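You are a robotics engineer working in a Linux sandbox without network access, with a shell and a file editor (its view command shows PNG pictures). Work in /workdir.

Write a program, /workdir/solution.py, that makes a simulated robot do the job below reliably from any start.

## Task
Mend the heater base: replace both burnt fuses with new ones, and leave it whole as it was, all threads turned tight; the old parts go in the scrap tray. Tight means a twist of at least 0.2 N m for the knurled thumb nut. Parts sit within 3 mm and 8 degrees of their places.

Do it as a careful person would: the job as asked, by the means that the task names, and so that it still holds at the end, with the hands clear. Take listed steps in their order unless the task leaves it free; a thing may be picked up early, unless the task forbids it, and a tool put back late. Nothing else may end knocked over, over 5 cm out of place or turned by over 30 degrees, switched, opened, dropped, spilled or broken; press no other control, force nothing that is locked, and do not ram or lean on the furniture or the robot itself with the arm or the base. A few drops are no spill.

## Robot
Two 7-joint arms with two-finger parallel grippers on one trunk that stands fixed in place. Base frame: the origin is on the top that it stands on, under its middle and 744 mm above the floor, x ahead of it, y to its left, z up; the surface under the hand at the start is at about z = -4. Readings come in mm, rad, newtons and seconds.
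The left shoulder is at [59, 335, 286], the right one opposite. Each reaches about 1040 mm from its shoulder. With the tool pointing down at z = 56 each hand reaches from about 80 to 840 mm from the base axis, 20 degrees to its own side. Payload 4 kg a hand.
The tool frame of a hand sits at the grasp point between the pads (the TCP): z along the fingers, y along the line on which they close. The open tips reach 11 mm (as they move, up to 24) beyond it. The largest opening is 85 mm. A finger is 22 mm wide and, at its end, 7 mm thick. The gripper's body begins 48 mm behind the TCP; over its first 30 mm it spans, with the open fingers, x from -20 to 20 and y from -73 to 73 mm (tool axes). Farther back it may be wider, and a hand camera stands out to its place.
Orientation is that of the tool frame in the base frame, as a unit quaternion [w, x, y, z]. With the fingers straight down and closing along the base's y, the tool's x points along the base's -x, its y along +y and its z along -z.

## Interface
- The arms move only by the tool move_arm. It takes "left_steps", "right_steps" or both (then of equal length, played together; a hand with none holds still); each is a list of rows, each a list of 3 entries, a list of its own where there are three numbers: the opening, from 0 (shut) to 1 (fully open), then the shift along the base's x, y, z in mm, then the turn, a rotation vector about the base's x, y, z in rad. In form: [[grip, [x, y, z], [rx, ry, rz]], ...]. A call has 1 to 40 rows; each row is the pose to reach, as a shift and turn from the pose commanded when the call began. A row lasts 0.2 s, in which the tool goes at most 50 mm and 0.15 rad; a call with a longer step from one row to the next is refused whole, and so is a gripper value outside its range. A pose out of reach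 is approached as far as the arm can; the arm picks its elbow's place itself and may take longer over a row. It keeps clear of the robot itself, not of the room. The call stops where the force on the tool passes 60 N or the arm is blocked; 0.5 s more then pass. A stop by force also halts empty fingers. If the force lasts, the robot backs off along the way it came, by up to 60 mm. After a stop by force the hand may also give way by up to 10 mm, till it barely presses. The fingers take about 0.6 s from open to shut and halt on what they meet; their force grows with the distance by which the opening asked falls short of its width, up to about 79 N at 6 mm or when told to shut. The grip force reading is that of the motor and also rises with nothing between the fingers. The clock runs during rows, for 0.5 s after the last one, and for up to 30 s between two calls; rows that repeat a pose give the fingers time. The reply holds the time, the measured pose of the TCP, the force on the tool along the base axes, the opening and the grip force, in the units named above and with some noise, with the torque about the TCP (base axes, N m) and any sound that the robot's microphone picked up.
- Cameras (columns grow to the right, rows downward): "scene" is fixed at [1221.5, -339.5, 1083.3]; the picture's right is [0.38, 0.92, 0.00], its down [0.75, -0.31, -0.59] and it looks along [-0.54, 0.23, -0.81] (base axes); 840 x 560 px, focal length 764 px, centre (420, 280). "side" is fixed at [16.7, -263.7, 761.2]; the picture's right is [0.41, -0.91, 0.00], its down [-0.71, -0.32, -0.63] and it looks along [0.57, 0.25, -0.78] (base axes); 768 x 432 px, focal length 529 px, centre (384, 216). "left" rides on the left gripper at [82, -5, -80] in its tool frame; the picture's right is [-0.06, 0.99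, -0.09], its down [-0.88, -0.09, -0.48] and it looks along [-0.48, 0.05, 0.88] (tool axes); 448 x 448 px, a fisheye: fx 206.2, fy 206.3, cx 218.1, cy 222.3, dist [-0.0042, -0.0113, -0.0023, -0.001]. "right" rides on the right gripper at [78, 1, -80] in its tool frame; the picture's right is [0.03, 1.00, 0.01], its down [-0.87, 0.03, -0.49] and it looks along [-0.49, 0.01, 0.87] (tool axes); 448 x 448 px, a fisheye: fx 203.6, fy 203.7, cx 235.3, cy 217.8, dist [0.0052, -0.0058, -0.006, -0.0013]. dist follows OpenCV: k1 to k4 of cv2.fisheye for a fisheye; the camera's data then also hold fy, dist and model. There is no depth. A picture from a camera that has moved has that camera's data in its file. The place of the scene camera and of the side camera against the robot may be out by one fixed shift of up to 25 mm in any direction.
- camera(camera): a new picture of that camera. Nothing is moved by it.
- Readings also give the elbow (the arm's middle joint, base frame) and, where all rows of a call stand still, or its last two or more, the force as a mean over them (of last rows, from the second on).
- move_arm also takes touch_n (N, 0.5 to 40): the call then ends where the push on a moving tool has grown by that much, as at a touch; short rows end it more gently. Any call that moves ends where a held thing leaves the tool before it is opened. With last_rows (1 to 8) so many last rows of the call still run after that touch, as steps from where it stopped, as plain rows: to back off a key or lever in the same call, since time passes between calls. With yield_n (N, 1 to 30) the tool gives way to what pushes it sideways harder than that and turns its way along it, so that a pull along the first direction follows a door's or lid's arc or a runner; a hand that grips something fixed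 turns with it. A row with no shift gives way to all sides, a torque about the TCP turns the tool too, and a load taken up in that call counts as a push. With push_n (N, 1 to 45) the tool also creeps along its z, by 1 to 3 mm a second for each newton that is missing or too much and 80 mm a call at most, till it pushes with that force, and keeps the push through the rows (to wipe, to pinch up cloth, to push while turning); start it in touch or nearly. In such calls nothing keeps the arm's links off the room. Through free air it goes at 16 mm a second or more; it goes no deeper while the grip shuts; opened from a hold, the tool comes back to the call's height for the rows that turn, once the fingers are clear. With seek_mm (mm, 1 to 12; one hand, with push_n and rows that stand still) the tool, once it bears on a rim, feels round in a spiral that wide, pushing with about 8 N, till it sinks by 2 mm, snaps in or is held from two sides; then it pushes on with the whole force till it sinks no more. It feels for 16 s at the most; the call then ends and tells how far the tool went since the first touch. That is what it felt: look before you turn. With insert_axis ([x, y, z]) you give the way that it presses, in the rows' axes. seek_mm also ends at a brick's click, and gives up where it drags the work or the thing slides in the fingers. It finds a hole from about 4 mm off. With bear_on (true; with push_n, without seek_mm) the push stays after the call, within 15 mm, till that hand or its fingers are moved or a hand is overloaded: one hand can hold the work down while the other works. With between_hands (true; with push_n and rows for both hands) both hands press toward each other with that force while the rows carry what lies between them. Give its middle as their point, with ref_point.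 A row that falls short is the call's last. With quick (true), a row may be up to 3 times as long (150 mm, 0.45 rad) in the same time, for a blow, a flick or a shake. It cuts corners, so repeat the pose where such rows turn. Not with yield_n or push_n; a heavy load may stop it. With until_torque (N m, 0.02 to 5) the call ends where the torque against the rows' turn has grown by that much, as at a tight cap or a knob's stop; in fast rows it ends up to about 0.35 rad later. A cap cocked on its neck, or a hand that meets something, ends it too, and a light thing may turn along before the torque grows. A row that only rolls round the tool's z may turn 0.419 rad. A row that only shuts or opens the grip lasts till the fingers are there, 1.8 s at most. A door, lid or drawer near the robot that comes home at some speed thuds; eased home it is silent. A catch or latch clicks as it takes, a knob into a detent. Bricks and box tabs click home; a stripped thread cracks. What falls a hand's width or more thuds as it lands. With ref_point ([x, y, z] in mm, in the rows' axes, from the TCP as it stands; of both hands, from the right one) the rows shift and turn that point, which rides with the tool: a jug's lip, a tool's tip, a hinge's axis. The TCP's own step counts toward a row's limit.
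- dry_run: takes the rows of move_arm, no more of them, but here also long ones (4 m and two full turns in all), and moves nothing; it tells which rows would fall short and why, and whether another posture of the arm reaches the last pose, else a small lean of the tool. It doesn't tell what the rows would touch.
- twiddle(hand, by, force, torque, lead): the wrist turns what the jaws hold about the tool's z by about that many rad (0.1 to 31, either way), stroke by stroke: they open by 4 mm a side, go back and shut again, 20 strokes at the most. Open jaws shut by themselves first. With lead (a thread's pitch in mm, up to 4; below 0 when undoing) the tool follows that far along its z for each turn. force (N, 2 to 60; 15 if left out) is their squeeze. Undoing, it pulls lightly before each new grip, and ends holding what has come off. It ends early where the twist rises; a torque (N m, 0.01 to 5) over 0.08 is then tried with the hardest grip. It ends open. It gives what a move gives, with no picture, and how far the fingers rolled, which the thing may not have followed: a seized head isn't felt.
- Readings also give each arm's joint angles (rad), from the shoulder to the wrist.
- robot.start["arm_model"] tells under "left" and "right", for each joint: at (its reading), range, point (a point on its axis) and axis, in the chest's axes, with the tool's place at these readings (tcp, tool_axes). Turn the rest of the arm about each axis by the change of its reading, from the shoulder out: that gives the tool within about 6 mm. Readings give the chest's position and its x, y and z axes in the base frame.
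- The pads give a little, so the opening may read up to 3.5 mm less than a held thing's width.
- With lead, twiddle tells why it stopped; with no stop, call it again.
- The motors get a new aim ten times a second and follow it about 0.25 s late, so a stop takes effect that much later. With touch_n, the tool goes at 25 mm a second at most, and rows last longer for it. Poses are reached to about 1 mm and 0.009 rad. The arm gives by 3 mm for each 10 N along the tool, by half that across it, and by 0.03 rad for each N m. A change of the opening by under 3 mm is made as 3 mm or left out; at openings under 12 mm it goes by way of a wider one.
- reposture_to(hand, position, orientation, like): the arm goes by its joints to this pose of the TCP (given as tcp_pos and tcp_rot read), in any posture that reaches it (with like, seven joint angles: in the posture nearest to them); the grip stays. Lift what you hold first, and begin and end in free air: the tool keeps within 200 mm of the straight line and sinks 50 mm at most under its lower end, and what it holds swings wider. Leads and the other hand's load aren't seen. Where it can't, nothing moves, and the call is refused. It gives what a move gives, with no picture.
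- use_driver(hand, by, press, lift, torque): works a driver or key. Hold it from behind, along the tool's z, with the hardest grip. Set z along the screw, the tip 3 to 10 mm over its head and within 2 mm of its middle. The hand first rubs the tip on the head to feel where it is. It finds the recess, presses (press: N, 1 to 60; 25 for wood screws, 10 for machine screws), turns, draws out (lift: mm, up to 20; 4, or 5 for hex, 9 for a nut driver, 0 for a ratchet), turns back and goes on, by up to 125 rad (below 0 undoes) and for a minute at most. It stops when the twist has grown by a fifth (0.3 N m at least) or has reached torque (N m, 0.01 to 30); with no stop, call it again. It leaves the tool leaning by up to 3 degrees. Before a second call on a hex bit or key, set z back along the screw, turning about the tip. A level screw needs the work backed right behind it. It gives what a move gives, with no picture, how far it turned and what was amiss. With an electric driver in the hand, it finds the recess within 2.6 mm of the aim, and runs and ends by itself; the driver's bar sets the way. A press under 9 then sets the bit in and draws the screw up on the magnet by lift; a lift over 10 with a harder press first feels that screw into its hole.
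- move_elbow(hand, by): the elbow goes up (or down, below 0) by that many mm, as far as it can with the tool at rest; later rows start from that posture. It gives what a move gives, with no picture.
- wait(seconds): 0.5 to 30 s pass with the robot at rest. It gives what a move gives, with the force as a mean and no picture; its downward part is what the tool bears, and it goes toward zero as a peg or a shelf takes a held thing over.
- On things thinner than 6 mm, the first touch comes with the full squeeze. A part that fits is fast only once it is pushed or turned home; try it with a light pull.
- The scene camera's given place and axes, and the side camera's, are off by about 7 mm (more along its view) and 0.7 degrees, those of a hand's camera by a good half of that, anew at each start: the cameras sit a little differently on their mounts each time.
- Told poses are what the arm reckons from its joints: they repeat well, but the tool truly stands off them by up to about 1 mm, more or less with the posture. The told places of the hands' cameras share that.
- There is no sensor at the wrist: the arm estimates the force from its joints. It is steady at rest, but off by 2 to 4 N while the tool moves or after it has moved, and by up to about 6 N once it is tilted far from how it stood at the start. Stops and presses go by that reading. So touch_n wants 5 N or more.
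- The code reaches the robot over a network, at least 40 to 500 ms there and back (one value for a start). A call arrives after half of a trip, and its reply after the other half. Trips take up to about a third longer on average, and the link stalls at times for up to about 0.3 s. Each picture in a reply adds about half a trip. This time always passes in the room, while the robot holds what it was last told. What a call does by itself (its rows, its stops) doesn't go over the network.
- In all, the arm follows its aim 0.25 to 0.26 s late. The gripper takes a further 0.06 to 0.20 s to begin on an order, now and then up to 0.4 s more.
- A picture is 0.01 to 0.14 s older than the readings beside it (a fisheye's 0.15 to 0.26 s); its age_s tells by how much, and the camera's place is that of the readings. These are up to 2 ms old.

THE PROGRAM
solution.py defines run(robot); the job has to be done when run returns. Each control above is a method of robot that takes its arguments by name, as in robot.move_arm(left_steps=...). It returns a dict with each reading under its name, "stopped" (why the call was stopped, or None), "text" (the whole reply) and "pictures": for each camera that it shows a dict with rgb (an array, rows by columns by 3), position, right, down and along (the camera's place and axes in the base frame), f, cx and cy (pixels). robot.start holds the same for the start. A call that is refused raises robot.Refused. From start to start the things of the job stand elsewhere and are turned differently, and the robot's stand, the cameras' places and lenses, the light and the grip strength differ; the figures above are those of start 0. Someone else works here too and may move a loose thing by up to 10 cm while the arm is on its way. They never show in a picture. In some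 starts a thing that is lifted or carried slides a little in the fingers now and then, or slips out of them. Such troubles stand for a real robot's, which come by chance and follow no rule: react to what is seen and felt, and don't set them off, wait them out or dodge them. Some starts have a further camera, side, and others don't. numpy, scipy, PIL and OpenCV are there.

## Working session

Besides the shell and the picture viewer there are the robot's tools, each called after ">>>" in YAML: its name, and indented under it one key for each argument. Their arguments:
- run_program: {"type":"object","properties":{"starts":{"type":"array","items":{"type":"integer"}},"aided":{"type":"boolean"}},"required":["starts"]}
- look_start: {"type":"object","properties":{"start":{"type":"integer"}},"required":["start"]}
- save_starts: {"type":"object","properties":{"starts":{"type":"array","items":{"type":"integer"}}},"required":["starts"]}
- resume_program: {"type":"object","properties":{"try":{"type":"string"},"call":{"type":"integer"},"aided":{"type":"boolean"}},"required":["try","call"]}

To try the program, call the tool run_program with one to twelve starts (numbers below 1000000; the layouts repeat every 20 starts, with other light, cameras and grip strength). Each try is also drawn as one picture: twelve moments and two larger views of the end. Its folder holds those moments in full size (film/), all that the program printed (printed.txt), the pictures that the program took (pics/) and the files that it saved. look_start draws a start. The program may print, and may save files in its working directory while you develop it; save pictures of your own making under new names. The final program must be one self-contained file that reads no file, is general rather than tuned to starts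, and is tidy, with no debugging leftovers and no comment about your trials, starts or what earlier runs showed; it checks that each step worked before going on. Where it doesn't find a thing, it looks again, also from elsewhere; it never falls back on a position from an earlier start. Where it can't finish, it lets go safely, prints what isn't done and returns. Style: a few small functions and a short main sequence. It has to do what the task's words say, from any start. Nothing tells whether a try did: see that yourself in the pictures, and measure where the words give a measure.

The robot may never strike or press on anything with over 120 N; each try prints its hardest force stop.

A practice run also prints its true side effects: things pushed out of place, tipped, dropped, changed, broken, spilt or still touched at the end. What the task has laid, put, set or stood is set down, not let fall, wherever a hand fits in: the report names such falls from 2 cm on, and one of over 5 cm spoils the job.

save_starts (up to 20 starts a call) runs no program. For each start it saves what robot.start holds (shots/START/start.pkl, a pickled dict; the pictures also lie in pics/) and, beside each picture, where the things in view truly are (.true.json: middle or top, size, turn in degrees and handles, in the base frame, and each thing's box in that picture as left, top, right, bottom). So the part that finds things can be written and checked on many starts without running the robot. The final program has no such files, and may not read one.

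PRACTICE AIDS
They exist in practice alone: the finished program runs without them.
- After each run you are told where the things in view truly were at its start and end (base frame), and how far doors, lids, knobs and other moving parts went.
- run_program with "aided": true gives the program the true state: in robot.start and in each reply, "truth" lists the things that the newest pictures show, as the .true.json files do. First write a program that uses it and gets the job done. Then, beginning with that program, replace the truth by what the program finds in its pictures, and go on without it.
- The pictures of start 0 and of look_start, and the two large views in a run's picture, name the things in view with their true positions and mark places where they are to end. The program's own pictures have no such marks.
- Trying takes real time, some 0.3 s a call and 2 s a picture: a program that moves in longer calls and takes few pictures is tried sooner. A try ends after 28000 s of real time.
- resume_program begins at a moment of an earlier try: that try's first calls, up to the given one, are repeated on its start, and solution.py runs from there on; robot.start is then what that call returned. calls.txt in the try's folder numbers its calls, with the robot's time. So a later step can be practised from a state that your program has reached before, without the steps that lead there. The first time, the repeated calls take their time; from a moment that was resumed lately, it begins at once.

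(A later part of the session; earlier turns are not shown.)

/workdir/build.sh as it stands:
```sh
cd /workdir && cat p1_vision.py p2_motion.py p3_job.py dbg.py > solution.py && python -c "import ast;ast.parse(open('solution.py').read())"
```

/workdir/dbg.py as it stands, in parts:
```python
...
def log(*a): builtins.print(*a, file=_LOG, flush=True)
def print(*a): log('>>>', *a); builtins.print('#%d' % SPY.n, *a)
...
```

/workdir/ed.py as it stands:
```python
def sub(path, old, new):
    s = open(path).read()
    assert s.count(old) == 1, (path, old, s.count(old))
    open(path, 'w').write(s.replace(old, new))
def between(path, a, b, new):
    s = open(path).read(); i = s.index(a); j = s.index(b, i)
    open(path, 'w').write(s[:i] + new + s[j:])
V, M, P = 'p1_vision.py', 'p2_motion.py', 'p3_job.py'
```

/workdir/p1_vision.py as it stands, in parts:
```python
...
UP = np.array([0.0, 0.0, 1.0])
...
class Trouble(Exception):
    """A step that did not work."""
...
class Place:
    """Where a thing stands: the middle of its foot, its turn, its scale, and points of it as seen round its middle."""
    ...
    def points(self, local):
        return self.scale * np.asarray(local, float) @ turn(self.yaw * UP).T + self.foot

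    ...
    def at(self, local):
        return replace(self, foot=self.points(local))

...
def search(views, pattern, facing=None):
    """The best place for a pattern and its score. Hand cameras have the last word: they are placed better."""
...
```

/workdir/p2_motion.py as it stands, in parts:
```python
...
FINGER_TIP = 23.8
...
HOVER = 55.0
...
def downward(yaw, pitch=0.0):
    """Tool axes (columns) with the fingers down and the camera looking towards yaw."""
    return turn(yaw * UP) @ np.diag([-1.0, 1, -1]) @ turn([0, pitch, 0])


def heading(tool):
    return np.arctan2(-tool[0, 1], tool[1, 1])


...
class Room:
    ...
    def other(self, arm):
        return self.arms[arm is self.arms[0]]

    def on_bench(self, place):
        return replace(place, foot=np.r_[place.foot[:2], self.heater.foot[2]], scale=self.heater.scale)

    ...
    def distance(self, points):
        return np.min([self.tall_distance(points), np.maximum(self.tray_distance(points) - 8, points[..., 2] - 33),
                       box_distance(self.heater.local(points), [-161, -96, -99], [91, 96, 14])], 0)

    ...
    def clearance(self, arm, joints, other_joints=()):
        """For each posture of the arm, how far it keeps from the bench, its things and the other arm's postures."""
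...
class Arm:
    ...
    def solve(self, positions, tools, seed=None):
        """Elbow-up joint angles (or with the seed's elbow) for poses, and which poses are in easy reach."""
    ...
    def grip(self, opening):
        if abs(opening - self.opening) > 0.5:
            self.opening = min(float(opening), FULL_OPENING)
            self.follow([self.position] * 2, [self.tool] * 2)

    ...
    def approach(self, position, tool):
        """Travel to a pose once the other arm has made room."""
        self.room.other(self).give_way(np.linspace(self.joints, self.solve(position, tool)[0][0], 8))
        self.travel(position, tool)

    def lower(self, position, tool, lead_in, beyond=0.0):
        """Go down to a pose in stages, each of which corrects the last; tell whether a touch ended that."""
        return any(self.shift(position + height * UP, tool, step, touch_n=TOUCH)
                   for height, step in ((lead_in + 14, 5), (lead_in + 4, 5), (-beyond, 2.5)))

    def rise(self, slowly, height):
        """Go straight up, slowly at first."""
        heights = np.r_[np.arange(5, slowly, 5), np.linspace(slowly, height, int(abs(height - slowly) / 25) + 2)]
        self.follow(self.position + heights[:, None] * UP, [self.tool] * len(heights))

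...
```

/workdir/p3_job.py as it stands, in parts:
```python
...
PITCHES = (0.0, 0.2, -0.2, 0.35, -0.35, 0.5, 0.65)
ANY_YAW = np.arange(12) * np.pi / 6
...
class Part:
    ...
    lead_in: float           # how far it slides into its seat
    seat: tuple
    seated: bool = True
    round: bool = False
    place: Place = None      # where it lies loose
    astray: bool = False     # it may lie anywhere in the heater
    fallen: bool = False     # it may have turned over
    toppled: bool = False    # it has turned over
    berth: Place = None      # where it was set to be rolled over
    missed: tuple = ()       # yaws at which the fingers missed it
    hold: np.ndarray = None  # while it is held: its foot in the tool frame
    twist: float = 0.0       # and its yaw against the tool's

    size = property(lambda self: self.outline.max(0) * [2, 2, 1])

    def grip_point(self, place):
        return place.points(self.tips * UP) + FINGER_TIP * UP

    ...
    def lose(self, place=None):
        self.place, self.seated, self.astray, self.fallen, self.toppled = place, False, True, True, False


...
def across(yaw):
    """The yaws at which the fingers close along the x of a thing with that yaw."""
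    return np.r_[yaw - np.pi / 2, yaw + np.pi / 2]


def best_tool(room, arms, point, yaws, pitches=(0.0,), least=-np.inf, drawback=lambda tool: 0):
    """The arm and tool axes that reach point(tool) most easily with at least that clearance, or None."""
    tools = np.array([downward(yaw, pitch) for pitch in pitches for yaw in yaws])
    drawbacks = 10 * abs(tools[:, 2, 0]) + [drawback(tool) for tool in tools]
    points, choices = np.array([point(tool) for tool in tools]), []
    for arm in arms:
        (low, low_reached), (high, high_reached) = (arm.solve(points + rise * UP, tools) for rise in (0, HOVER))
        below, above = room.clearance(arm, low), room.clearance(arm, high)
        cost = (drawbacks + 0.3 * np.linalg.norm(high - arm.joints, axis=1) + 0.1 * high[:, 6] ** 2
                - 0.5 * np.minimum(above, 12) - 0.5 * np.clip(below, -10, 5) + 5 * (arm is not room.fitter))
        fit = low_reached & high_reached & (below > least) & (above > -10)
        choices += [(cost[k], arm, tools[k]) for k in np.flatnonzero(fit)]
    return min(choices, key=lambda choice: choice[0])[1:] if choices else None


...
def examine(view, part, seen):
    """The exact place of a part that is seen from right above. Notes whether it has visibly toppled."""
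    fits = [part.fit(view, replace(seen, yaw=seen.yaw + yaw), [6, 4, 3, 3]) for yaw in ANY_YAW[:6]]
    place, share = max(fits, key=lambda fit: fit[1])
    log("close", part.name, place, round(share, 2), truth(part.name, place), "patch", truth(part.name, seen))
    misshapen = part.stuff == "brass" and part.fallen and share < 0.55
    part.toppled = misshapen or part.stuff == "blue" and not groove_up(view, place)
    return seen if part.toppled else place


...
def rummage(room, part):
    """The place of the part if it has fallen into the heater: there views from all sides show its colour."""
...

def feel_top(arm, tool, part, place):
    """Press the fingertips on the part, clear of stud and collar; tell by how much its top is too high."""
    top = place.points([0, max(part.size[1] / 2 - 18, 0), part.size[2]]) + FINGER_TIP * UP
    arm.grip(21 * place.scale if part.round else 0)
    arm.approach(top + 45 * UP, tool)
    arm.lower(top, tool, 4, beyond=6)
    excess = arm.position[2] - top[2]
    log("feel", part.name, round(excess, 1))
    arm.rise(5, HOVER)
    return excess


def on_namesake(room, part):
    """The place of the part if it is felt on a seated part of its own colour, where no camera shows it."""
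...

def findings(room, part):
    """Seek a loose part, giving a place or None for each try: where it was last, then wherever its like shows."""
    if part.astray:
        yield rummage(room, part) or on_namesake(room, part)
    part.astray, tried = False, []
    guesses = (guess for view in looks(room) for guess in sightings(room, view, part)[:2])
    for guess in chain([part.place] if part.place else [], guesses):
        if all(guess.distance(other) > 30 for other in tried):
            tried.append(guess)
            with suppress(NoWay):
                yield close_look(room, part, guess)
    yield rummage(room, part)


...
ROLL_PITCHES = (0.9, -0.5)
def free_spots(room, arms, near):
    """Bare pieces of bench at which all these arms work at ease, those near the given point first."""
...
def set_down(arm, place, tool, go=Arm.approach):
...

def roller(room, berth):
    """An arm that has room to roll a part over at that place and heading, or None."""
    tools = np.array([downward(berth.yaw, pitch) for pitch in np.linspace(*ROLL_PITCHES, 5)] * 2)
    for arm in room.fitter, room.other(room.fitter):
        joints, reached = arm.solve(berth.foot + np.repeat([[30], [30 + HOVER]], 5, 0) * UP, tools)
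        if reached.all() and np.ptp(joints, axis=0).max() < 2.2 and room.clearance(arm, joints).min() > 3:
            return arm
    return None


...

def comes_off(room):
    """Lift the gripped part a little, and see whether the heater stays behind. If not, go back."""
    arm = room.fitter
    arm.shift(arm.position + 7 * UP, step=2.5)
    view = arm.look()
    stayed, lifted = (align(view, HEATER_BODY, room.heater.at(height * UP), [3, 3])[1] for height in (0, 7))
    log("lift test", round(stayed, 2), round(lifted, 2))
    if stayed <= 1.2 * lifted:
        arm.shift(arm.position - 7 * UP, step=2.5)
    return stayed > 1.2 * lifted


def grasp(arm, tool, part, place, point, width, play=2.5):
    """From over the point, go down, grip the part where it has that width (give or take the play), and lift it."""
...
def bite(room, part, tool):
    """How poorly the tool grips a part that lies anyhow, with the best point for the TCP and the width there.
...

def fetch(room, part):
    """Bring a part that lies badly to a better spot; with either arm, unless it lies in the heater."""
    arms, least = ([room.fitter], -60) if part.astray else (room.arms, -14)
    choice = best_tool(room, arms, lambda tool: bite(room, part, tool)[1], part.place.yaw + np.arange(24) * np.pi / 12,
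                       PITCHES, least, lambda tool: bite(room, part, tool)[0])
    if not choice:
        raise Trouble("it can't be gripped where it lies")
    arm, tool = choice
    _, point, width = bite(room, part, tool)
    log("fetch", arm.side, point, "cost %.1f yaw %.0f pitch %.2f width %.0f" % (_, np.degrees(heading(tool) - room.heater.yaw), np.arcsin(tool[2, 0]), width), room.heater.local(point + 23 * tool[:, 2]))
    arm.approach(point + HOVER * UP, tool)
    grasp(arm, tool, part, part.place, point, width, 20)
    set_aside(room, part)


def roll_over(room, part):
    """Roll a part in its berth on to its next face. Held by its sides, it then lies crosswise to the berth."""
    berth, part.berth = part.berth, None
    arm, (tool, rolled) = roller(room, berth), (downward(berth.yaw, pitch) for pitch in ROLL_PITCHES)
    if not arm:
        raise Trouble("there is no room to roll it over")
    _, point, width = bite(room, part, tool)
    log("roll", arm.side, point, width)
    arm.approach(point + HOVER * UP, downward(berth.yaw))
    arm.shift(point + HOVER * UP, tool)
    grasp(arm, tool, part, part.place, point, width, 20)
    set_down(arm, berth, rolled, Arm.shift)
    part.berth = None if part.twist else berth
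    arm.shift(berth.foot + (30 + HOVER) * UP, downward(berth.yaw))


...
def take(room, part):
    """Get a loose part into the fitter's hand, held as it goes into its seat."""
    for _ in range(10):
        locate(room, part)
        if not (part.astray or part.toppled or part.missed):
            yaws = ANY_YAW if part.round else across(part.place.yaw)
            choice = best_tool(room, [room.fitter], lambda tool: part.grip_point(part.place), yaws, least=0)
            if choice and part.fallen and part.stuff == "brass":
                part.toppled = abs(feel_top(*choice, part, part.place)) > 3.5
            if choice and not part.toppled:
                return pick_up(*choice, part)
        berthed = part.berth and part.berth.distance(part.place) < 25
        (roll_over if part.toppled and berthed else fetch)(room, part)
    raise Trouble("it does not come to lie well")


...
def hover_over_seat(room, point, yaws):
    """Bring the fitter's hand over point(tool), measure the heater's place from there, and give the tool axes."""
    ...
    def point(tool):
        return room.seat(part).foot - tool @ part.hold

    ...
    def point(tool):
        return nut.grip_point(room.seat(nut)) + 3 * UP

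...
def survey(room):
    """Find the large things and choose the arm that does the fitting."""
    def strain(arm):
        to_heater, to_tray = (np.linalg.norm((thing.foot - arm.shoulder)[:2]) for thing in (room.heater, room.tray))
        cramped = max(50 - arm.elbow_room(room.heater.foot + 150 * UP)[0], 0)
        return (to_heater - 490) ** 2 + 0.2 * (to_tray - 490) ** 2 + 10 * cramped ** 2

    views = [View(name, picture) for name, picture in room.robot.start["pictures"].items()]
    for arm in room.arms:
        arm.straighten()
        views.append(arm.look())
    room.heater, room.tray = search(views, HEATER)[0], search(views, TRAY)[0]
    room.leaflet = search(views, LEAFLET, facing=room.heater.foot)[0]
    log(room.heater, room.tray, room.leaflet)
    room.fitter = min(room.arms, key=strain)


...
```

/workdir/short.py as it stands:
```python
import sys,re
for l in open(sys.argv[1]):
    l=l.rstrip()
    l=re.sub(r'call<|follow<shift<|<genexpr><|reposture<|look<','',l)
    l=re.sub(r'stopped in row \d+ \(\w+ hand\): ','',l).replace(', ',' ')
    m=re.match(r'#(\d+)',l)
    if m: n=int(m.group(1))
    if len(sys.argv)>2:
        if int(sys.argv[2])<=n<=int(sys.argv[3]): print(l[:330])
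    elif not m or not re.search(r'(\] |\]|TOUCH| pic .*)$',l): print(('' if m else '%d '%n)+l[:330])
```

View /workdir/tmp/berth.png

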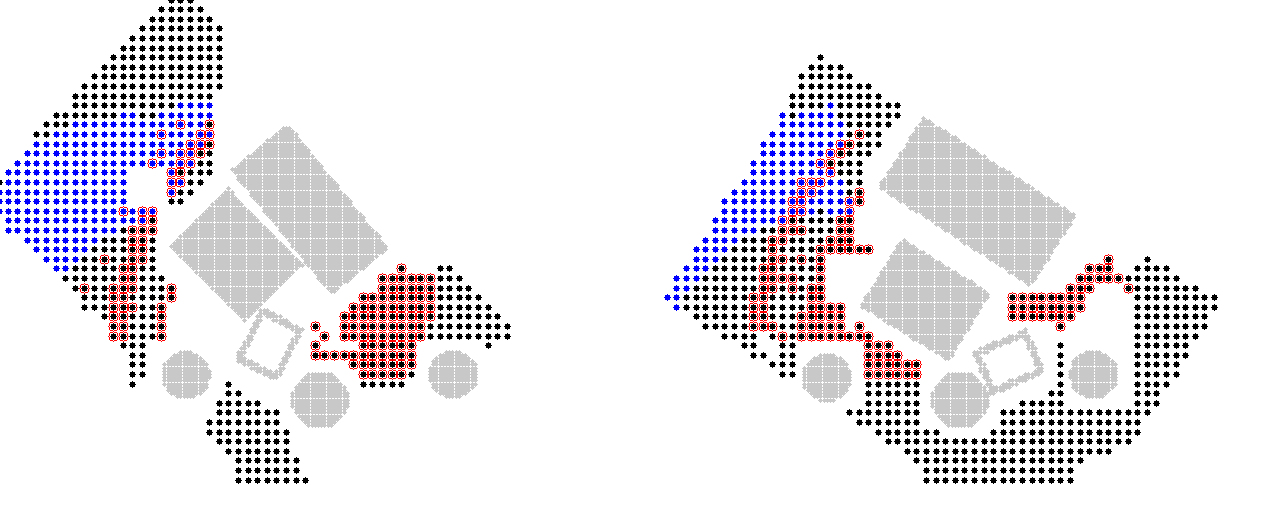

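```bash
cd /workdir && cat > tmp_e.py <<'E'
from ed import *
between(P,"def feel_top(","def findings(",'''def feel(arm, tool, point, opening=0.0):
    """Press the fingertips down at the point; tell how far above it they meet something."""
    target = point + FINGER_TIP * UP
    arm.grip(opening)
    arm.approach(target + 45 * UP, tool)
    arm.lower(target, tool, 4, beyond=6)
    excess = arm.position[2] - target[2]
    log("feel", round(excess, 1))
    arm.rise(5, HOVER)
    return excess


def feel_top(arm, tool, part, place):
    """By how much the part's top, felt clear of stud and collar, is too high."""
    top = place.points([0, max(part.size[1] / 2 - 18, 0), part.size[2]])
    return feel(arm, tool, top, 21 * place.scale if part.round else 0)


def on_bar(room, nut):
    """The place of the nut if it is felt on the clamp bar or on the stud: no camera shows brass on brass."""
    seat = replace(room.seat(nut), cloud=nut.outline - nut.outline.mean(0))
    tool = hover_over_seat(room, lambda tool: nut.grip_point(seat), across(seat.yaw))
    for probe, middle in (27, 24), (-27, -24), (19, 0):
        if feel(room.fitter, tool, seat.points([0, probe, 0])) > 8:
            return seat.at([0, middle, 0])
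    return None


''')
sub(P,"yield rummage(room, part) or on_namesake(room, part)","yield rummage(room, part) or part.round and on_bar(room, part)")
sub(P,"""    berth: Place = None      # where it was set to be rolled over
""","""    upended: bool = False    # it was felt to lie upside down
    berth: tuple = ()        # the arm that is to roll it over, and the place for that
""")
sub(P,"self.place, self.seated, self.astray, self.fallen, self.toppled = place, False, True, True, False",
 "self.place, self.astray, self.fallen = place, True, True\n        self.seated = self.toppled = self.upended = False")
sub(P,'part.toppled = misshapen or part.stuff','part.toppled = part.upended or misshapen or part.stuff')
between(P,"def roller(","def comes_off(",'''def can_roll(arm, spot, yaw):
    """Whether the arm has room to roll a part over at that spot and heading."""
    tools = np.array([downward(yaw, pitch) for pitch in np.linspace(*ROLL_PITCHES, 5)] * 2)
    joints, reached = arm.solve(spot + np.repeat([[30], [30 + HOVER]], 5, 0) * UP, tools)
    return reached.all() and np.ptp(joints, axis=0).max() < 2.2 and arm.room.clearance(arm, joints).min() > 3


def roller(room):
    """The arm that has more room to roll parts over; the fitter if it has enough."""
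    def berths(arm):
        spots = free_spots(room, [arm], room.heater.foot)[::5]
        return min(sum(can_roll(arm, spot, yaw) for spot, yaw in product(spots, ANY_YAW)), 8)

    return max(room.fitter, room.other(room.fitter), key=berths)


def set_aside(room, part, user=None):
    """Set the held part on the bench for the user (else the fitter); in a berth if the user is to roll it over."""
    arm = next(arm for arm in room.arms if arm.load)
    berthed = part.toppled and arm is user
    for spot in free_spots(room, {arm, user or room.fitter}, (arm.position + room.heater.foot) / 2):
        yaws = [yaw for yaw in heading(arm.tool) + ANY_YAW if not berthed or can_roll(arm, spot, yaw + part.twist)]
        choice = yaws and best_tool(room, [arm], lambda tool: spot + 12 * UP - tool @ part.hold, yaws,
                                    [np.arcsin(arm.tool[2, 0])], 0)
        if choice:
            place = room.on_bench(Place(spot, heading(choice[1]) + part.twist))
            part.berth = (arm, place) if berthed else ()
            with suppress(NoWay):
                return set_down(arm, place, choice[1])
    raise Trouble("there is no place to set it down")


''')
between(P,"def fetch(","    _, point, width = bite(room, part, tool)\n    log(\"fetch\"",'''def fetch(room, part):
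    """Bring a part that lies badly to the arm that needs it next. Out of the heater, only the fitter takes it."""
    def way_in(arm):
        yaws, least = part.place.yaw + np.arange(24) * np.pi / 12, -60 if part.astray else -14
        return best_tool(room, [arm], lambda tool: bite(room, part, tool)[1], yaws, PITCHES, least,
                         lambda tool: bite(room, part, tool)[0])

    user = roller(room) if part.toppled and not part.astray else room.fitter
    choice = way_in(user) or not part.astray and way_in(room.other(user))
    if not choice:
        raise Trouble("it can't be gripped where it lies")
    arm, tool = choice
''')
sub(P,"""    grasp(arm, tool, part, part.place, point, width, 20)
    set_aside(room, part)
""","""    grasp(arm, tool, part, part.place, point, width, 20)
    set_aside(room, part, user)
""")
sub(P,"""    berth, part.berth = part.berth, None
    arm, (tool, rolled) = roller(room, berth), (downward(berth.yaw, pitch) for pitch in ROLL_PITCHES)
    if not arm:
        raise Trouble("there is no room to roll it over")
""","""    (arm, berth), part.berth, part.upended = part.berth, (), False
    tool, rolled = (downward(berth.yaw, pitch) for pitch in ROLL_PITCHES)
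""")
sub(P,"part.berth = None if part.twist else berth","part.berth = () if part.twist else (arm, berth)")
sub(P,"berthed = part.berth and part.berth.distance(part.place) < 25","berthed = part.berth and part.berth[1].distance(part.place) < 25")
E
python3 tmp_e.py && rm tmp_e.py; git diff 2>/dev/null | head -0; grep -c "fetch" runs/020_*/log.txt | tr '\n' ' '; grep -h "^fetch" runs/020_*/log.txt runs/018_*/log.txt | cut -c1-90 | head -30
```

```text
runs/020_start80/log.txt:0 runs/020_start81/log.txt:0 runs/020_start82/log.txt:0 runs/020_start83/log.txt:0 runs/020_start84/log.txt:0 runs/020_start85/log.txt:0 runs/020_start86/log.txt:0 runs/020_start87/log.txt:0 runs/020_start88/log.txt:0 runs/020_start89/log.txt:0 runs/020_start90/log.txt:0 runs/020_start91/log.txt:0 
```

```bash
cd /workdir && cat > tmp_e.py <<'E'
from ed import *
between(P,"def fetch(","    _, point, width = bite(room, part, tool)\n    log(\"fetch\"",'''def fetch(room, part):
    """Bring a part that lies badly to the arm that needs it next. Out of the heater, only the fitter takes it."""
    user = roller(room) if part.toppled else room.fitter
    arms, least = ([room.fitter], -60) if part.astray else ([user, room.other(user)], -14)
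    choice = best_tool(room, arms, lambda tool: bite(room, part, tool)[1], part.place.yaw + np.arange(24) * np.pi / 12,
                       PITCHES, least, lambda tool: bite(room, part, tool)[0])
    if not choice:
        raise Trouble("it can't be gripped where it lies")
    arm, tool = choice
''')
sub(P,"+ 5 * (arm is not room.fitter))","+ 5 * (arm is not arms[0]))")
sub(P,'"""The arm and tool axes that reach point(tool) most easily with at least that clearance, or None."""',
      '"""The arm (rather the first) and tool axes that reach point(tool) most easily with that clearance, or None."""')
sub(P,"return max(room.fitter, room.other(room.fitter), key=berths)","return max(room.arms, key=berths)")
sub(P,"room.fitter = min(room.arms, key=strain)","room.arms.sort(key=strain)\n    room.fitter = room.arms[0]")
E
python3 tmp_e.py && rm tmp_e.py; sh build.sh && timeout 500 python3 t_mock.py $(for i in $(seq 0 19); do echo -n "$i:4 "; done) 2>&1 | cut -c1-120 | awk '{printf "%s;", $0} END{print ""}' | tr -s ' '; sed -n '/^def take/,/^def tray_shift/p' p3_job.py
```

```text
def take(room, part):
    """Get a loose part into the fitter's hand, held as it goes into its seat."""
    for _ in range(10):
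        locate(room, part)
        if not (part.astray or part.toppled or part.missed):
            yaws = ANY_YAW if part.round else across(part.place.yaw)
            choice = best_tool(room, [room.fitter], lambda tool: part.grip_point(part.place), yaws, least=0)
            if choice and part.fallen and part.stuff == "brass":
                part.toppled = abs(feel_top(*choice, part, part.place)) > 3.5
            if choice and not part.toppled:
                return pick_up(*choice, part)
        berthed = part.berth and part.berth[1].distance(part.place) < 25
        (roll_over if part.toppled and berthed else fetch)(room, part)
    raise Trouble("it does not come to lie well")


def tray_shift(room):
```

```bash
cd /workdir && tail -8 tmp/mock_0:4.txt | cut -c1-200
```

```text
  File "<string>", line 1282, in run
  File "<string>", line 1227, in survey
  File "<string>", line 1217, in strain
  File "<string>", line 563, in elbow_room
  File "<string>", line 459, in clearance
  File "<string>", line 437, in distance
  File "<string>", line 425, in tall_distance
TypeError: 'int' object is not iterable
```

```bash
cd /workdir && cat > tmp_e.py <<'E'
from ed import *
sub(P,"room.arms.sort(key=strain)","room.arms = sorted(room.arms, key=strain)")
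sub(P,"part.toppled = abs(feel_top(*choice","part.toppled = part.upended = abs(feel_top(*choice")
E
python3 tmp_e.py && rm tmp_e.py; sh build.sh && timeout 500 python3 t_mock.py $(for i in $(seq 0 19); do echo -n "$i:4 "; done) 2>&1 | cut -c1-120 | awk '{printf "%s;", $0} END{print ""}' | tr -s ' '
```

```text
0:4 r calls 243 carry 2112 worst 1@83 ;1:4 l calls 251 carry 2845 worst 2@90 ;2:4 l calls 275 carry 2875 worst 1@89 ;3:4 r calls 250 carry 2229 worst 2@121 ;4:4 r calls 229 carry 1745 worst 2@99 ;5:4 r calls 278 carry 3424 worst 2@167 ;6:4 r calls 258 carry 2753 worst 2@114 ;7:4 l calls 245 carry 2301 worst 2@120 ;8:4 l calls 270 carry 2507 worst -4@110 ;9:4 l calls 239 carry 2134 worst 2@103 ;10:4 r calls 232 carry 2356 worst 1@83 ;11:4 r calls 238 carry 2142 worst -1@108 ;12:4 r calls 234 carry 2180 worst 2@174 ;13:4 l calls 222 carry 2090 worst 0@106 ;14:4 r calls 258 carry 2718 worst 2@83 ;15:4 r calls 274 carry 3933 worst 2@175 ;16:4 l calls 241 carry 2115 worst 2@85 ;17:4 r calls 236 carry 2062 worst 1@108 ;18:4 l calls 262 carry 2225 worst 2@70 ;19:4 r calls 277 carry 5009 worst 2@133 ;
```

>>> run_program:
  starts: [116,119,105,111,110,103]
  aided: true

```text
start 116: the program ran to its end; ended at 2509 s after 1257 calls; force stops 0; side effects: none; picture: runs/025_start116/film.png
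truly, at the start (base frame, mm): clamp bar middle [432.0, 38.0, 41.0], turned -173.0 degrees; new fuse middle [790.0, 50.0, 4.0], turned -1.0 degrees; new fuse middle [723.0, 23.0, 4.0], turned 153.0 degrees; knurled thumb nut middle [432.0, 38.0, 54.0], turned -173.0 degrees; burnt fuse middle [429.0, 62.0, 35.0], turned -173.0 degrees; burnt fuse middle [435.0, 15.0, 35.0], turned -173.0 degrees; scrap tray top [198.0, -81.0, -1.0], turned 171.0 degrees; leaflet middle [512.0, -220.0, 136.0], turned -171.0 degrees; coffee maker heater base middle [466.0, 43.0, 34.0], turned -173.0 degrees; scrap tray middle [198.0, -81.0, 10.0], turned 171.0 degrees
truly, at the end (base frame, mm): clamp bar middle [432.0, 39.0, 41.0], turned 7.0 degrees; new fuse middle [429.0, 62.0, 35.0], turned -173.0 degrees; knurled thumb nut middle [432.0, 39.0, 54.0], turned -81.0 degrees; burnt fuse middle [200.0, -52.0, 8.0], turned -30.0 degrees; burnt fuse middle [194.0, -108.0, 8.0], turned 90.0 degrees; scrap tray top [198.0, -81.0, -1.0], turned 171.0 degrees; coffee maker heater base middle [466.0, 43.0, 34.0], turned -173.0 degrees; leaflet middle [512.0, -220.0, 136.0], turned -171.0 degrees; scrap tray middle [198.0, -81.0, 10.0], turned 171.0 degrees
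#137 thumb nut: it slipped out of the fingers
#159 thumb nut: it is back in its seat
#196 clamp bar: it slipped out of the fingers
#280 clamp bar: the fingers missed it
#339 clamp bar: the fingers missed it
#402 clamp bar: the fingers missed it
#461 clamp bar: the fingers missed it
#583 burnt fuse: it slipped out of the fingers
#671 burnt fuse: it is not found
#683 burnt fuse: the fingers missed it
#830 burnt fuse: it slipped out of the fingers
#836 burnt fuse: it is back in its seat
#898 new fuse: it slipped out of the fingers
#972 new fuse: it slipped out of the fingers
#1052 thumb nut: the fingers missed it

start 119: the program ran to its end; ended at 1854 s after 898 calls; force stops 0; side effects: none; picture: runs/025_start119/film.png
truly, at the start (base frame, mm): clamp bar middle [254.0, 248.0, 44.0], turned -98.0 degrees; new fuse middle [264.0, 438.0, 7.0], turned 16.0 degrees; new fuse middle [223.0, 574.0, 7.0], turned 78.0 degrees; knurled thumb nut middle [254.0, 248.0, 57.0], turned -98.0 degrees; burnt fuse middle [277.0, 245.0, 38.0], turned -98.0 degrees; scrap tray top [194.0, -27.0, 3.0], turned -114.0 degrees; leaflet middle [478.0, 228.0, 123.0], turned -110.0 degrees; scrap tray middle [194.0, -27.0, 14.0], turned -114.0 degrees; coffee maker heater base middle [259.0, 282.0, 38.0], turned -98.0 degrees
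truly, at the end (base frame, mm): clamp bar middle [401.0, -135.0, 11.0], turned -169.0 degrees; new fuse middle [264.0, 438.0, 7.0], turned 16.0 degrees; new fuse middle [223.0, 574.0, 7.0], turned 78.0 degrees; knurled thumb nut middle [257.0, 108.0, 6.0], turned 66.0 degrees; burnt fuse middle [231.0, 251.0, 39.0], turned -97.0 degrees; burnt fuse middle [277.0, 245.0, 39.0], turned -97.0 degrees; scrap tray top [191.0, -24.0, 3.0], turned -115.0 degrees
#137 thumb nut: it slipped out of the fingers
#159 thumb nut: it is back in its seat
#197 clamp bar: it slipped out of the fingers
#349 clamp bar: the fingers missed it
#435 clamp bar: the arm finds no clear way
#474 clamp bar: the arm finds no clear way
#513 clamp bar: the arm finds no clear way
#552 clamp bar: the arm finds no clear way
#591 clamp bar: the arm finds no clear way
#630 clamp bar: the arm finds no clear way
#669 clamp bar: the arm finds no clear way
#708 clamp bar: the arm finds no clear way
#747 clamp bar: the arm finds no clear way
#781 clamp bar: the arm finds no clear way
#820 clamp bar: the arm finds no clear way
#859 clamp bar: the arm finds no clear way
#898 clamp bar: the arm finds no clear way
#898 stopped, as the clamp bar could not be moved; not done: set_aside clamp bar, scrap burnt fuse, scrap burnt fuse, insert new fuse, insert new fuse, insert clamp bar, screw_on thumb nut

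start 105: the program ran to its end; ended at 2515 s after 1289 calls; force stops 0; side effects: none; picture: runs/025_start105/film.png
truly, at the start (base frame, mm): clamp bar middle [336.0, 182.0, 49.0], turned -136.0 degrees; new fuse middle [355.0, 399.0, 8.0], turned 42.0 degrees; new fuse middle [524.0, 420.0, 8.0], turned -61.0 degrees; knurled thumb nut middle [336.0, 182.0, 63.0], turned -136.0 degrees; burnt fuse middle [318.0, 201.0, 42.0], turned -136.0 degrees; burnt fuse middle [354.0, 164.0, 42.0], turned -136.0 degrees; scrap tray top [139.0, 127.0, 2.0], turned -117.0 degrees; leaflet middle [476.0, 27.0, 122.0], turned -141.0 degrees; coffee maker heater base middle [363.0, 209.0, 42.0], turned -136.0 degrees; scrap tray middle [139.0, 127.0, 13.0], turned -117.0 degrees
truly, at the end (base frame, mm): clamp bar middle [335.0, 183.0, 49.0], turned -136.0 degrees; new fuse middle [354.0, 164.0, 42.0], turned 44.0 degrees; new fuse middle [318.0, 201.0, 42.0], turned 44.0 degrees; knurled thumb nut middle [336.0, 183.0, 63.0], turned 1.0 degrees; burnt fuse middle [119.0, 138.0, 12.0], turned -46.0 degrees; burnt fuse middle [165.0, 111.0, 15.0], turned 0.0 degrees; scrap tray top [139.0, 127.0, 2.0], turned -117.0 degrees; coffee maker heater base middle [363.0, 209.0, 42.0], turned -136.0 degrees; leaflet middle [476.0, 27.0, 122.0], turned -141.0 degrees; scrap tray middle [139.0, 127.0, 13.0], turned -117.0 degrees
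#139 thumb nut: it slipped out of the fingers
#434 clamp bar: it slipped out of the fingers
#544 clamp bar: the fingers missed it
#556 clamp bar: the fingers missed it
#568 clamp bar: the fingers missed it
#579 clamp bar: the fingers missed it
#649 burnt fuse: it slipped out of the fingers
#711 burnt fuse: it slipped out of the fingers
#727 burnt fuse: the fingers missed it
#743 burnt fuse: the fingers missed it
#759 burnt fuse: the fingers missed it
#775 burnt fuse: the fingers missed it
#790 burnt fuse: the fingers missed it
#805 burnt fuse: the fingers missed it
#822 burnt fuse: the fingers missed it
#838 burnt fuse: the fingers missed it
#853 burnt fuse: the fingers missed it
#868 burnt fuse: the fingers missed it
#883 burnt fuse: the fingers missed it
#895 burnt fuse: stopped in row 2 (right hand): the held thing left the tool; the commanded pose is now the measured one
#912 burnt fuse: the fingers missed it
#978 new fuse: the fingers missed it
#1021 new fuse: it slipped out of the fingers
#1094 new fuse: it slipped out of the fingers

start 111: the program ran to its end; ended at 857 s after 458 calls; force stops 0; side effects: none; picture: runs/025_start111/film.png
truly, at the start (base frame, mm): clamp bar middle [232.0, 56.0, 49.0], turned -122.0 degrees; new fuse middle [393.0, 223.0, 9.0], turned -70.0 degrees; new fuse middle [387.0, 61.0, 9.0], turned -74.0 degrees; knurled thumb nut middle [232.0, 56.0, 65.0], turned -164.0 degrees; scrap tray top [95.0, -122.0, 4.0], turned -157.0 degrees; leaflet middle [495.0, -42.0, 140.0], turned -123.0 degrees; coffee maker heater base middle [251.0, 88.0, 42.0], turned -122.0 degrees; scrap tray middle [95.0, -122.0, 15.0], turned -157.0 degrees
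truly, at the end (base frame, mm): clamp bar middle [464.0, 265.0, 6.0], turned 58.0 degrees; new fuse middle [393.0, 223.0, 9.0], turned -70.0 degrees; new fuse middle [387.0, 61.0, 9.0], turned -74.0 degrees; knurled thumb nut middle [448.0, 180.0, 8.0], turned 169.0 degrees; burnt fuse middle [210.0, 70.0, 43.0], turned -122.0 degrees; burnt fuse middle [252.0, 44.0, 43.0], turned -122.0 degrees; scrap tray top [95.0, -122.0, 4.0], turned -157.0 degrees; coffee maker heater base middle [251.0, 88.0, 42.0], turned -122.0 degrees; leaflet middle [495.0, -42.0, 140.0], turned -123.0 degrees
#139 thumb nut: it slipped out of the fingers
#316 clamp bar: it slipped out of the fingers
#432 clamp bar: the arm finds no clear way
#434 clamp bar: the arm finds no clear way
#436 clamp bar: the arm finds no clear way
#438 clamp bar: the arm finds no clear way
#440 clamp bar: the arm finds no clear way
#442 clamp bar: the arm finds no clear way
#444 clamp bar: the arm finds no clear way
#446 clamp bar: the arm finds no clear way
#448 clamp bar: the arm finds no clear way
#450 clamp bar: the arm finds no clear way
#452 clamp bar: the arm finds no clear way
#454 clamp bar: the arm finds no clear way
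#456 clamp bar: the arm finds no clear way
#458 clamp bar: the arm finds no clear way
#458 stopped, as the clamp bar could not be moved; not done: set_aside clamp bar, scrap burnt fuse, scrap burnt fuse, insert new fuse, insert new fuse, insert clamp bar, screw_on thumb nut

start 110: the program ran to its end; ended at 1777 s after 880 calls; force stops 0; side effects: none; picture: runs/025_start110/film.png
truly, at the start (base frame, mm): clamp bar middle [332.0, 84.0, 37.0], turned -132.0 degrees; new fuse middle [295.0, -27.0, 1.0], turned -104.0 degrees; new fuse middle [602.0, 280.0, 1.0], turned 148.0 degrees; knurled thumb nut middle [332.0, 84.0, 50.0], turned -132.0 degrees; burnt fuse middle [315.0, 99.0, 31.0], turned -132.0 degrees; scrap tray top [151.0, -99.0, -4.0], turned -103.0 degrees; leaflet middle [609.0, -1.0, 118.0], turned -128.0 degrees; coffee maker heater base middle [354.0, 109.0, 31.0], turned -132.0 degrees; scrap tray middle [151.0, -99.0, 7.0], turned -103.0 degrees
truly, at the end (base frame, mm): clamp bar middle [257.0, 252.0, -2.0], turned -65.0 degrees; new fuse middle [295.0, -27.0, 1.0], turned -104.0 degrees; new fuse middle [602.0, 280.0, 1.0], turned 148.0 degrees; knurled thumb nut middle [185.0, 131.0, -1.0], turned 98.0 degrees; burnt fuse middle [175.0, -89.0, 5.0], turned -34.0 degrees; burnt fuse middle [265.0, 63.0, 18.0], turned -42.0 degrees; scrap tray top [151.0, -99.0, -4.0], turned -103.0 degrees; coffee maker heater base middle [355.0, 109.0, 31.0], turned -132.0 degrees; scrap tray middle [151.0, -99.0, 7.0], turned -103.0 degrees; leaflet middle [609.0, -1.0, 118.0], turned -128.0 degrees
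#161 clamp bar: it slipped out of the fingers
#232 clamp bar: the fingers missed it
#316 clamp bar: it slipped out of the fingers
#410 clamp bar: the fingers missed it
#593 burnt fuse: it slipped out of the fingers
#599 burnt fuse: it is back in its seat
#609 burnt fuse: the fingers missed it
#668 burnt fuse: it slipped out of the fingers
#684 burnt fuse: the fingers missed it
#700 burnt fuse: the fingers missed it
#715 burnt fuse: the fingers missed it
#730 burnt fuse: the fingers missed it
#745 burnt fuse: the fingers missed it
#760 burnt fuse: the fingers missed it
#775 burnt fuse: the fingers missed it
#790 burnt fuse: the fingers missed it
#805 burnt fuse: the fingers missed it
#820 burnt fuse: the fingers missed it
#835 burnt fuse: the fingers missed it
#850 burnt fuse: the fingers missed it
#865 burnt fuse: the fingers missed it
#880 burnt fuse: the fingers missed it
#880 stopped, as the burnt fuse could not be moved; not done: scrap burnt fuse, insert new fuse, insert new fuse, insert clamp bar, screw_on thumb nut

start 103: the program ran to its end; ended at 2624 s after 1338 calls; force stops 0; side effects: none; picture: runs/025_start103/film.png
truly, at the start (base frame, mm): clamp bar middle [428.0, 23.0, 46.0], turned -174.0 degrees; new fuse middle [508.0, 146.0, 8.0], turned -86.0 degrees; new fuse middle [620.0, -56.0, 8.0], turned -34.0 degrees; knurled thumb nut middle [428.0, 23.0, 60.0], turned -40.0 degrees; burnt fuse middle [426.0, 47.0, 40.0], turned -174.0 degrees; scrap tray top [156.0, 77.0, 4.0], turned 179.0 degrees; leaflet middle [495.0, -209.0, 135.0], turned -176.0 degrees; coffee maker heater base middle [462.0, 27.0, 39.0], turned -174.0 degrees; scrap tray middle [156.0, 77.0, 15.0], turned 179.0 degrees
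truly, at the end (base frame, mm): clamp bar middle [351.0, 157.0, 6.0], turned -115.0 degrees; new fuse middle [508.0, 146.0, 8.0], turned -86.0 degrees; new fuse middle [620.0, -56.0, 8.0], turned -34.0 degrees; knurled thumb nut middle [279.0, 10.0, 7.0], turned 156.0 degrees; burnt fuse middle [155.0, 103.0, 12.0], turned 30.0 degrees; burnt fuse middle [402.0, 2.0, 35.0], turned -141.0 degrees; scrap tray top [156.0, 77.0, 4.0], turned 179.0 degrees; coffee maker heater base middle [462.0, 27.0, 39.0], turned -173.0 degrees; leaflet middle [495.0, -209.0, 135.0], turned -176.0 degrees; scrap tray middle [156.0, 77.0, 15.0], turned 179.0 degrees
#139 thumb nut: it slipped out of the fingers
#161 thumb nut: it is back in its seat
#198 clamp bar: it slipped out of the fingers
#204 clamp bar: it is back in its seat
#236 burnt fuse: it slipped out of the fingers
#336 burnt fuse: it is not found
#348 burnt fuse: the fingers missed it
#464 burnt fuse: it is not seen where it lay
#486 burnt fuse: it is not seen where it lay
#537 burnt fuse: it slipped out of the fingers
#660 burnt fuse: it is not found
#672 burnt fuse: the fingers missed it
#777 burnt fuse: it is not found
#788 burnt fuse: the fingers missed it
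#889 burnt fuse: it is not found
#900 burnt fuse: the fingers missed it
#993 burnt fuse: it is not found
#1004 burnt fuse: the fingers missed it
#1108 burnt fuse: it is not found
#1119 burnt fuse: the fingers missed it
#1216 burnt fuse: it is not found
#1227 burnt fuse: the fingers missed it
#1327 burnt fuse: it is not found
#1338 burnt fuse: the fingers missed it
#1338 stopped, as the burnt fuse could not be moved; not done: scrap burnt fuse, insert new fuse, insert new fuse, insert clamp bar, screw_on thumb nut
```

```bash
cd /workdir; python3 short.py runs/025_start111/log.txt 426 434 | cut -c1-190; echo; python3 short.py runs/025_start119/log.txt 436 474 | grep -v "genexpr\|fixed_views" | cut -c1-150 | sed 's/F \[[^]]*\] Mz [-0-9.]*//'
```

```text
#426 r travel<approach t830 [310.4 -257.6 351.4] F [-0.7 -1.0 1.5] Mz -0.1 w 0.0 31.7 q3,7 [-0.007 0.098]
#427 r travel<approach t831 [413.3 -157.8 362.5] F [0.3 -0.7 0.4] Mz -0.05 w 0.0 31.1 q3,7 [0.0 0.084]
#428 r travel<approach t834 [478.7 -28.4 334.3] F [0.3 -0.6 -0.1] Mz 0.0 w 0.0 31.4 q3,7 [-0.021 0.079]
#429 r travel<approach t836 [493.1 112.3 270.9] F [1.2 -1.5 0.9] Mz -0.07 w 0.0 31.4 q3,7 [-0.014 0.073]
#430 r travel<approach t837 [452.0 240.8 179.6] F [-0.3 -0.3 0.9] Mz -0.01 w 0.0 31.7 q3,7 [-0.03 0.072]
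#431 r travel<approach t839 [452.0 240.5 120.7] F [1.2 -1.6 0.8] Mz -0.02 w 0.0 31.3 q3,7 [-0.033 0.07]
#432 pic right close_findings<locate
close clamp bar <[464.43 264.98  -0.2 ] -122.3 1.038> 0.97 ERR [ 0.43 -0.02] -0 tilt 0 patch ERR [ 0.68 -0.24] 0 tilt 0
>>> clamp bar: the arm finds no clear way
#433 r travel<approach t841 [444.6 229.7 119.9] F [1.1 -1.5 0.7] Mz -0.1 w 0.0 31.3 q3,7 [-0.037 0.066]
#434 pic right close_findings<locate
close clamp bar <[464.42 264.84  -0.2 ] -122.4 1.038> 1.0 ERR [ 0.42 -0.16] -0 tilt 0 patch ERR [ 0.22 -0.36] -1 tilt 0
>>> clamp bar: the arm finds no clear way

#438 pic right looks<findings
#439 pic right looks<findings
#442 l travel<approach t1016 [489.1 628.2 311.1]  w 22.4 0.1 q3,7 [0.045 0.028]
#443 l travel<approach t1019 [524.0 428.6 316.9]  w 22.4 0.1 q3,7 [0.021 0.019]
#444 l travel<approach t1021 [477.2 249.8 316.5]  w 22.4 0.0 q3,7 [-0.03 0.002]
#445 l travel<approach t1023 [368.3 124.1 311.8]  w 22.4 0.0 q3,7 [-0.038 0.009]
#446 l travel<approach t1026 [232.9 66.7 299.3]  w 22.4 0.1 q3,7 [-0.101 0.007]
#447 pic left looks<findings
#448 l travel<approach t1028 [304.0 -39.3 315.2]  w 22.4 0.0 q3,7 [-0.031 0.014]
#449 l travel<approach t1031 [363.4 -135.3 299.6]  w 22.4 0.0 q3,7 [-0.026 -0.002]
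#450 pic left looks<findings
#451 l travel<give_way t1034 [391.3 -4.7 335.2]  w 22.4 0.2 q3,7 [0.021 0.014]
#452 l travel<give_way t1036 [373.3 121.1 350.1]  w 22.4 0.0 q3,7 [0.037 0.014]
#453 l travel<give_way t1038 [399.5 322.1 352.8]  w 22.4 0.1 q3,7 [0.075 0.017]
#454 l travel<give_way t1041 [319.1 486.2 353.7]  w 22.4 0.0 q3,7 [0.342 0.002]
#455 l travel<give_way t1044 [177.8 566.6 350.0]  w 22.4 0.0 q3,7 [0.03 0.014]
#456 l travel<approach t1048 [288.3 498.9 335.1]  w 22.4 0.1 q3,7 [0.007 0.012]
#457 l travel<approach t1050 [358.2 377.7 317.8]  w 22.4 0.0 q3,7 [-0.225 0.012]
#458 l travel<approach t1053 [362.6 231.1 299.9]  w 22.4 0.1 q3,7 [-0.141 0.007]
#459 pic left looks<findings
#460 l travel<approach t1056 [379.8 335.7 299.9]  w 22.4 0.0 q3,7 [0.024 0.021]
#461 l travel<approach t1059 [363.0 440.7 299.8]  w 22.4 0.1 q3,7 [0.188 0.03]
#462 pic left looks<findings
#463 l travel<approach t1062 [484.9 481.6 316.1]  w 22.4 0.0 q3,7 [0.106 0.023]
#464 l travel<approach t1064 [589.7 518.6 299.4]  w 22.4 0.0 q3,7 [0.017 0.016]
#465 pic left looks<findings
#466 l travel<approach t1067 [476.1 592.4 312.4]  w 22.4 0.0 q3,7 [0.033 0.024]
#467 l travel<approach t1069 [350.5 621.0 313.5]  w 22.4 0.1 q3,7 [0.044 0.021]
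#468 l travel<approach t1071 [233.3 605.1 299.6]  w 22.4 0.1 q3,7 [0.051 0.021]
#469 pic left looks<findings
#470 l travel<approach t1074 [302.5 713.1 316.9]  w 22.4 0.0 q3,7 [0.077 0.033]
#471 l travel<approach t1077 [362.7 806.3 300.0]  w 22.4 0.1 q3,7 [0.023 0.014]
#472 pic left looks<findings
>>> clamp bar: the arm finds no clear way
```

```bash
cd /workdir && python3 short.py runs/025_start116/log.txt 266 281 | cut -c1-170; python3 short.py runs/025_start103/log.txt | grep -E "rummage|>>> burnt" | cut -c1-110 | head -12
```

```text
#266 l <genexpr> t605 [661.6 115.8 48.2] F [-0.8 0.8 1.8] Mz 0.16 w 0.0 71.8 q3,7 [-0.009 -0.066]
#267 l <genexpr> t606 [662.2 115.6 39.4] F [-0.2 2.0 2.5] Mz 0.3 w 0.0 71.6 q3,7 [-0.016 -0.058]
#268 l <genexpr> t608 [662.2 115.7 24.7] F [0.1 0.5 2.8] Mz 0.09 w 0.0 72.0 q3,7 [-0.016 -0.058]
feel -6.0
#269 l follow<rise<feel t610 [662.2 116.0 79.0] F [1.0 1.2 0.0] Mz 0.19 w 0.0 72.3 q3,7 [-0.016 -0.052]
roll left [640.06 108.43  15.98] 70.50947056720364
#270 l travel<approach t616 [640.3 108.5 71.1] F [1.1 -0.3 0.6] Mz -0.03 w 0.0 71.2 q3,7 [0.044 -1.616]
#271 l roll_over t620 [639.7 108.5 72.0] F [-0.5 -1.5 1.4] Mz 0.17 w 0.0 71.6 q3,7 [-0.503 -2.314]
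#272 l follow<grip<grasp t622 [639.6 108.1 70.7] F [-0.2 -1.4 1.2] Mz 0.08 w 82.4 0.1 q3,7 [-0.501 -2.314]
#273 l <genexpr> t624 [639.8 109.1 39.0] F [0.7 1.2 1.3] Mz 0.15 w 82.4 0.0 q3,7 [-0.485 -2.337]
#274 l <genexpr> t625 [640.2 107.9 30.6] F [0.4 -0.1 2.3] Mz 0.27 w 82.4 0.0 q3,7 [-0.485 -2.337]
#275 l <genexpr> t627 [641.0 108.6 24.5] F [-1.5 0.3 4.7] Mz -0.06 w 82.4 0.5 q3,7 [-0.476 -2.332] TOUCH
#276 l grasp t628 [640.2 107.5 29.8] F [-1.6 0.7 1.8] Mz -0.15 w 82.4 0.1 q3,7 [-0.475 -2.335]
#277 l follow<grip<grasp t630 [640.3 107.7 29.8] F [-1.5 0.8 1.9] Mz -0.13 w 48.4 0.0 q3,7 [-0.475 -2.335]
#278 r holds<grasp<roll_over<take t631 [338.4 -48.5 349.8] F [1.0 -0.6 1.9] Mz 0.01 w 85.1 0.1 q3,7 [0.0 1.899]
#279 l follow<grip<release t632 [640.3 107.7 29.8] F [-1.4 0.9 1.9] Mz -0.12 w 59.6 0.1 q3,7 [-0.475 -2.335]
#280 l follow<rise<release t634 [640.3 108.2 84.5] F [-2.2 0.0 1.2] Mz -0.23 w 59.6 0.1 q3,7 [-0.466 -2.29]
>>> clamp bar: the fingers missed it
#281 r travel<give_way t636 [240.8 21.5 350.1] F [1.0 -0.9 0.3] Mz 0.0 w 85.1 0.1 q3,7 [-0.052 1.89]
145 rummage 0.09142291
204 rummage 1.0
204 rummage clamp bar <[428.1   22.58  43.24] -164.0 0.973> [-0.22  1.11 44.65] ERR [ 0.1  -0.42] -0 tilt 0
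236 >>> burnt fuse: it slipped out of the fingers
242 rummage 0.34967035
336 rummage 0.2927309
336 >>> burnt fuse: it is not found
348 >>> burnt fuse: the fingers missed it
354 rummage 0.35267198
442 rummage 0.47889906
442 rummage burnt fuse <[400.52  35.82  23.34] -89.8 0.973> [ 26.8  -16.56  24.2 ] ERR [ 0.52 -4.18] -69 tilt 
464 >>> burnt fuse: it is not seen where it lay
```

```bash
cd /workdir && cat > t_rolls.py <<'E'
import glob,re
for f in sorted(glob.glob('runs/02[345]_*/log.txt')):
    L=open(f).read().split('\n')
    for i,l in enumerate(L):
        m=re.match(r'roll (\w+) \[(.*)\] ([\d.]+)',l)
        if m and float(m.group(3))>50:
            p=list(map(float,m.group(2).split())); c=[x for x in L[:i] if x.startswith('close')][-1]
            low=[x for x in L[i:i+14] if 'genexpr' in x][:3][-1]; g=[x for x in L[i:i+22] if 'grip<grasp' in x]
            pos=eval(re.search(r'\[.*?\]',low).group(0))
            print(f[14:17],m.group(1)[0],'w%.0f'%float(m.group(3)),'dz %.1f'%(pos[2]-p[2]),'T' if 'TOUCH' in low else '-', [re.search(r' w ([\d.]+ [\d.]+)',x).group(1) for x in g[:2]], c[c.index('>')-5:].replace('tilt','').replace('  ',' ')[:75])
E
python3 t_rolls.py
```

```text
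113 r w69 dz 6.5 T ['81.0 0.0', '47.4 0.1'] 0.951> 0.84 ERR [-0.4  0.31] -0 180 patch ERR [-0.14 1.01] -1 180
113 r w68 dz 0.2 - ['80.3 0.1', '72.9 64.5'] 0.951> 0.89 ERR [-0.58 0.15] -0 180 patch ERR [-0.32 0.69] -0 180
113 r w75 dz 0.4 - ['84.4 0.0', '72.9 64.9'] 0.951> 0.44 ERR [ 1.69 -1.21] -1 90 patch ERR [-4.68 -0.01] -1 90
111 l w74 dz -0.1 - ['85.1 0.1', '79.5 38.7'] 1.034> 0.58 ERR [0.7 0.92] 1 180 patch ERR [0.02 0.35] -0 180
111 l w81 dz 13.2 - ['85.1 0.1', '79.5 38.7'] 1.034> 0.41 ERR [0.25 2.71] 0 90 patch ERR [ 0.02 -4.48] 0 90
113 r w76 dz 7.4 T ['85.1 0.2', '73.3 65.1'] 0.951> 0.46 ERR [-0.13 0.1 ] 2 30 patch ERR [-2.37 -0.85] 1 30
113 r w76 dz 0.9 - ['84.7 0.1', '72.9 64.7'] 0.951> 0.43 ERR [-6.17 4.09] -0 90 patch ERR [-4.62 -0.9 ] -1 90
113 r w68 dz -0.3 - ['80.7 0.0', '72.9 64.2'] 0.951> 0.79 patch 
113 r w77 dz 0.5 - ['84.4 0.0', '72.9 64.8'] 0.951> 0.44 ERR [ 2.72 -1.76] -0 90 patch ERR [-3.66 -0.57] -1 90
113 r w72 dz -0.5 - ['50.7 0.9'] 0.951> 1.0 ERR [-0.76 0.44] -0 0 patch ERR [-1.53 0.39] 0 0
117 l w70 dz 24.4 - ['85.1 0.1', '74.1 36.6'] 0.970> 0.83 ERR [ 0.57 -0.17] -1 180 patch ERR [ 0.75 -0.07] -2 180Traceback (most recent call last):
  File "/workdir/t_rolls.py", line 8, in <module>
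    low=[x for x in L[i:i+14] if 'genexpr' in x][:3][-1]; g=[x for x in L[i:i+22] if 'grip<grasp' in x]
        ~~~~~~~~~~~~~~~~~~~~~~~~~~~~~~~~~~~~~~~~~~~~^^^^
IndexError: list index out of range
```

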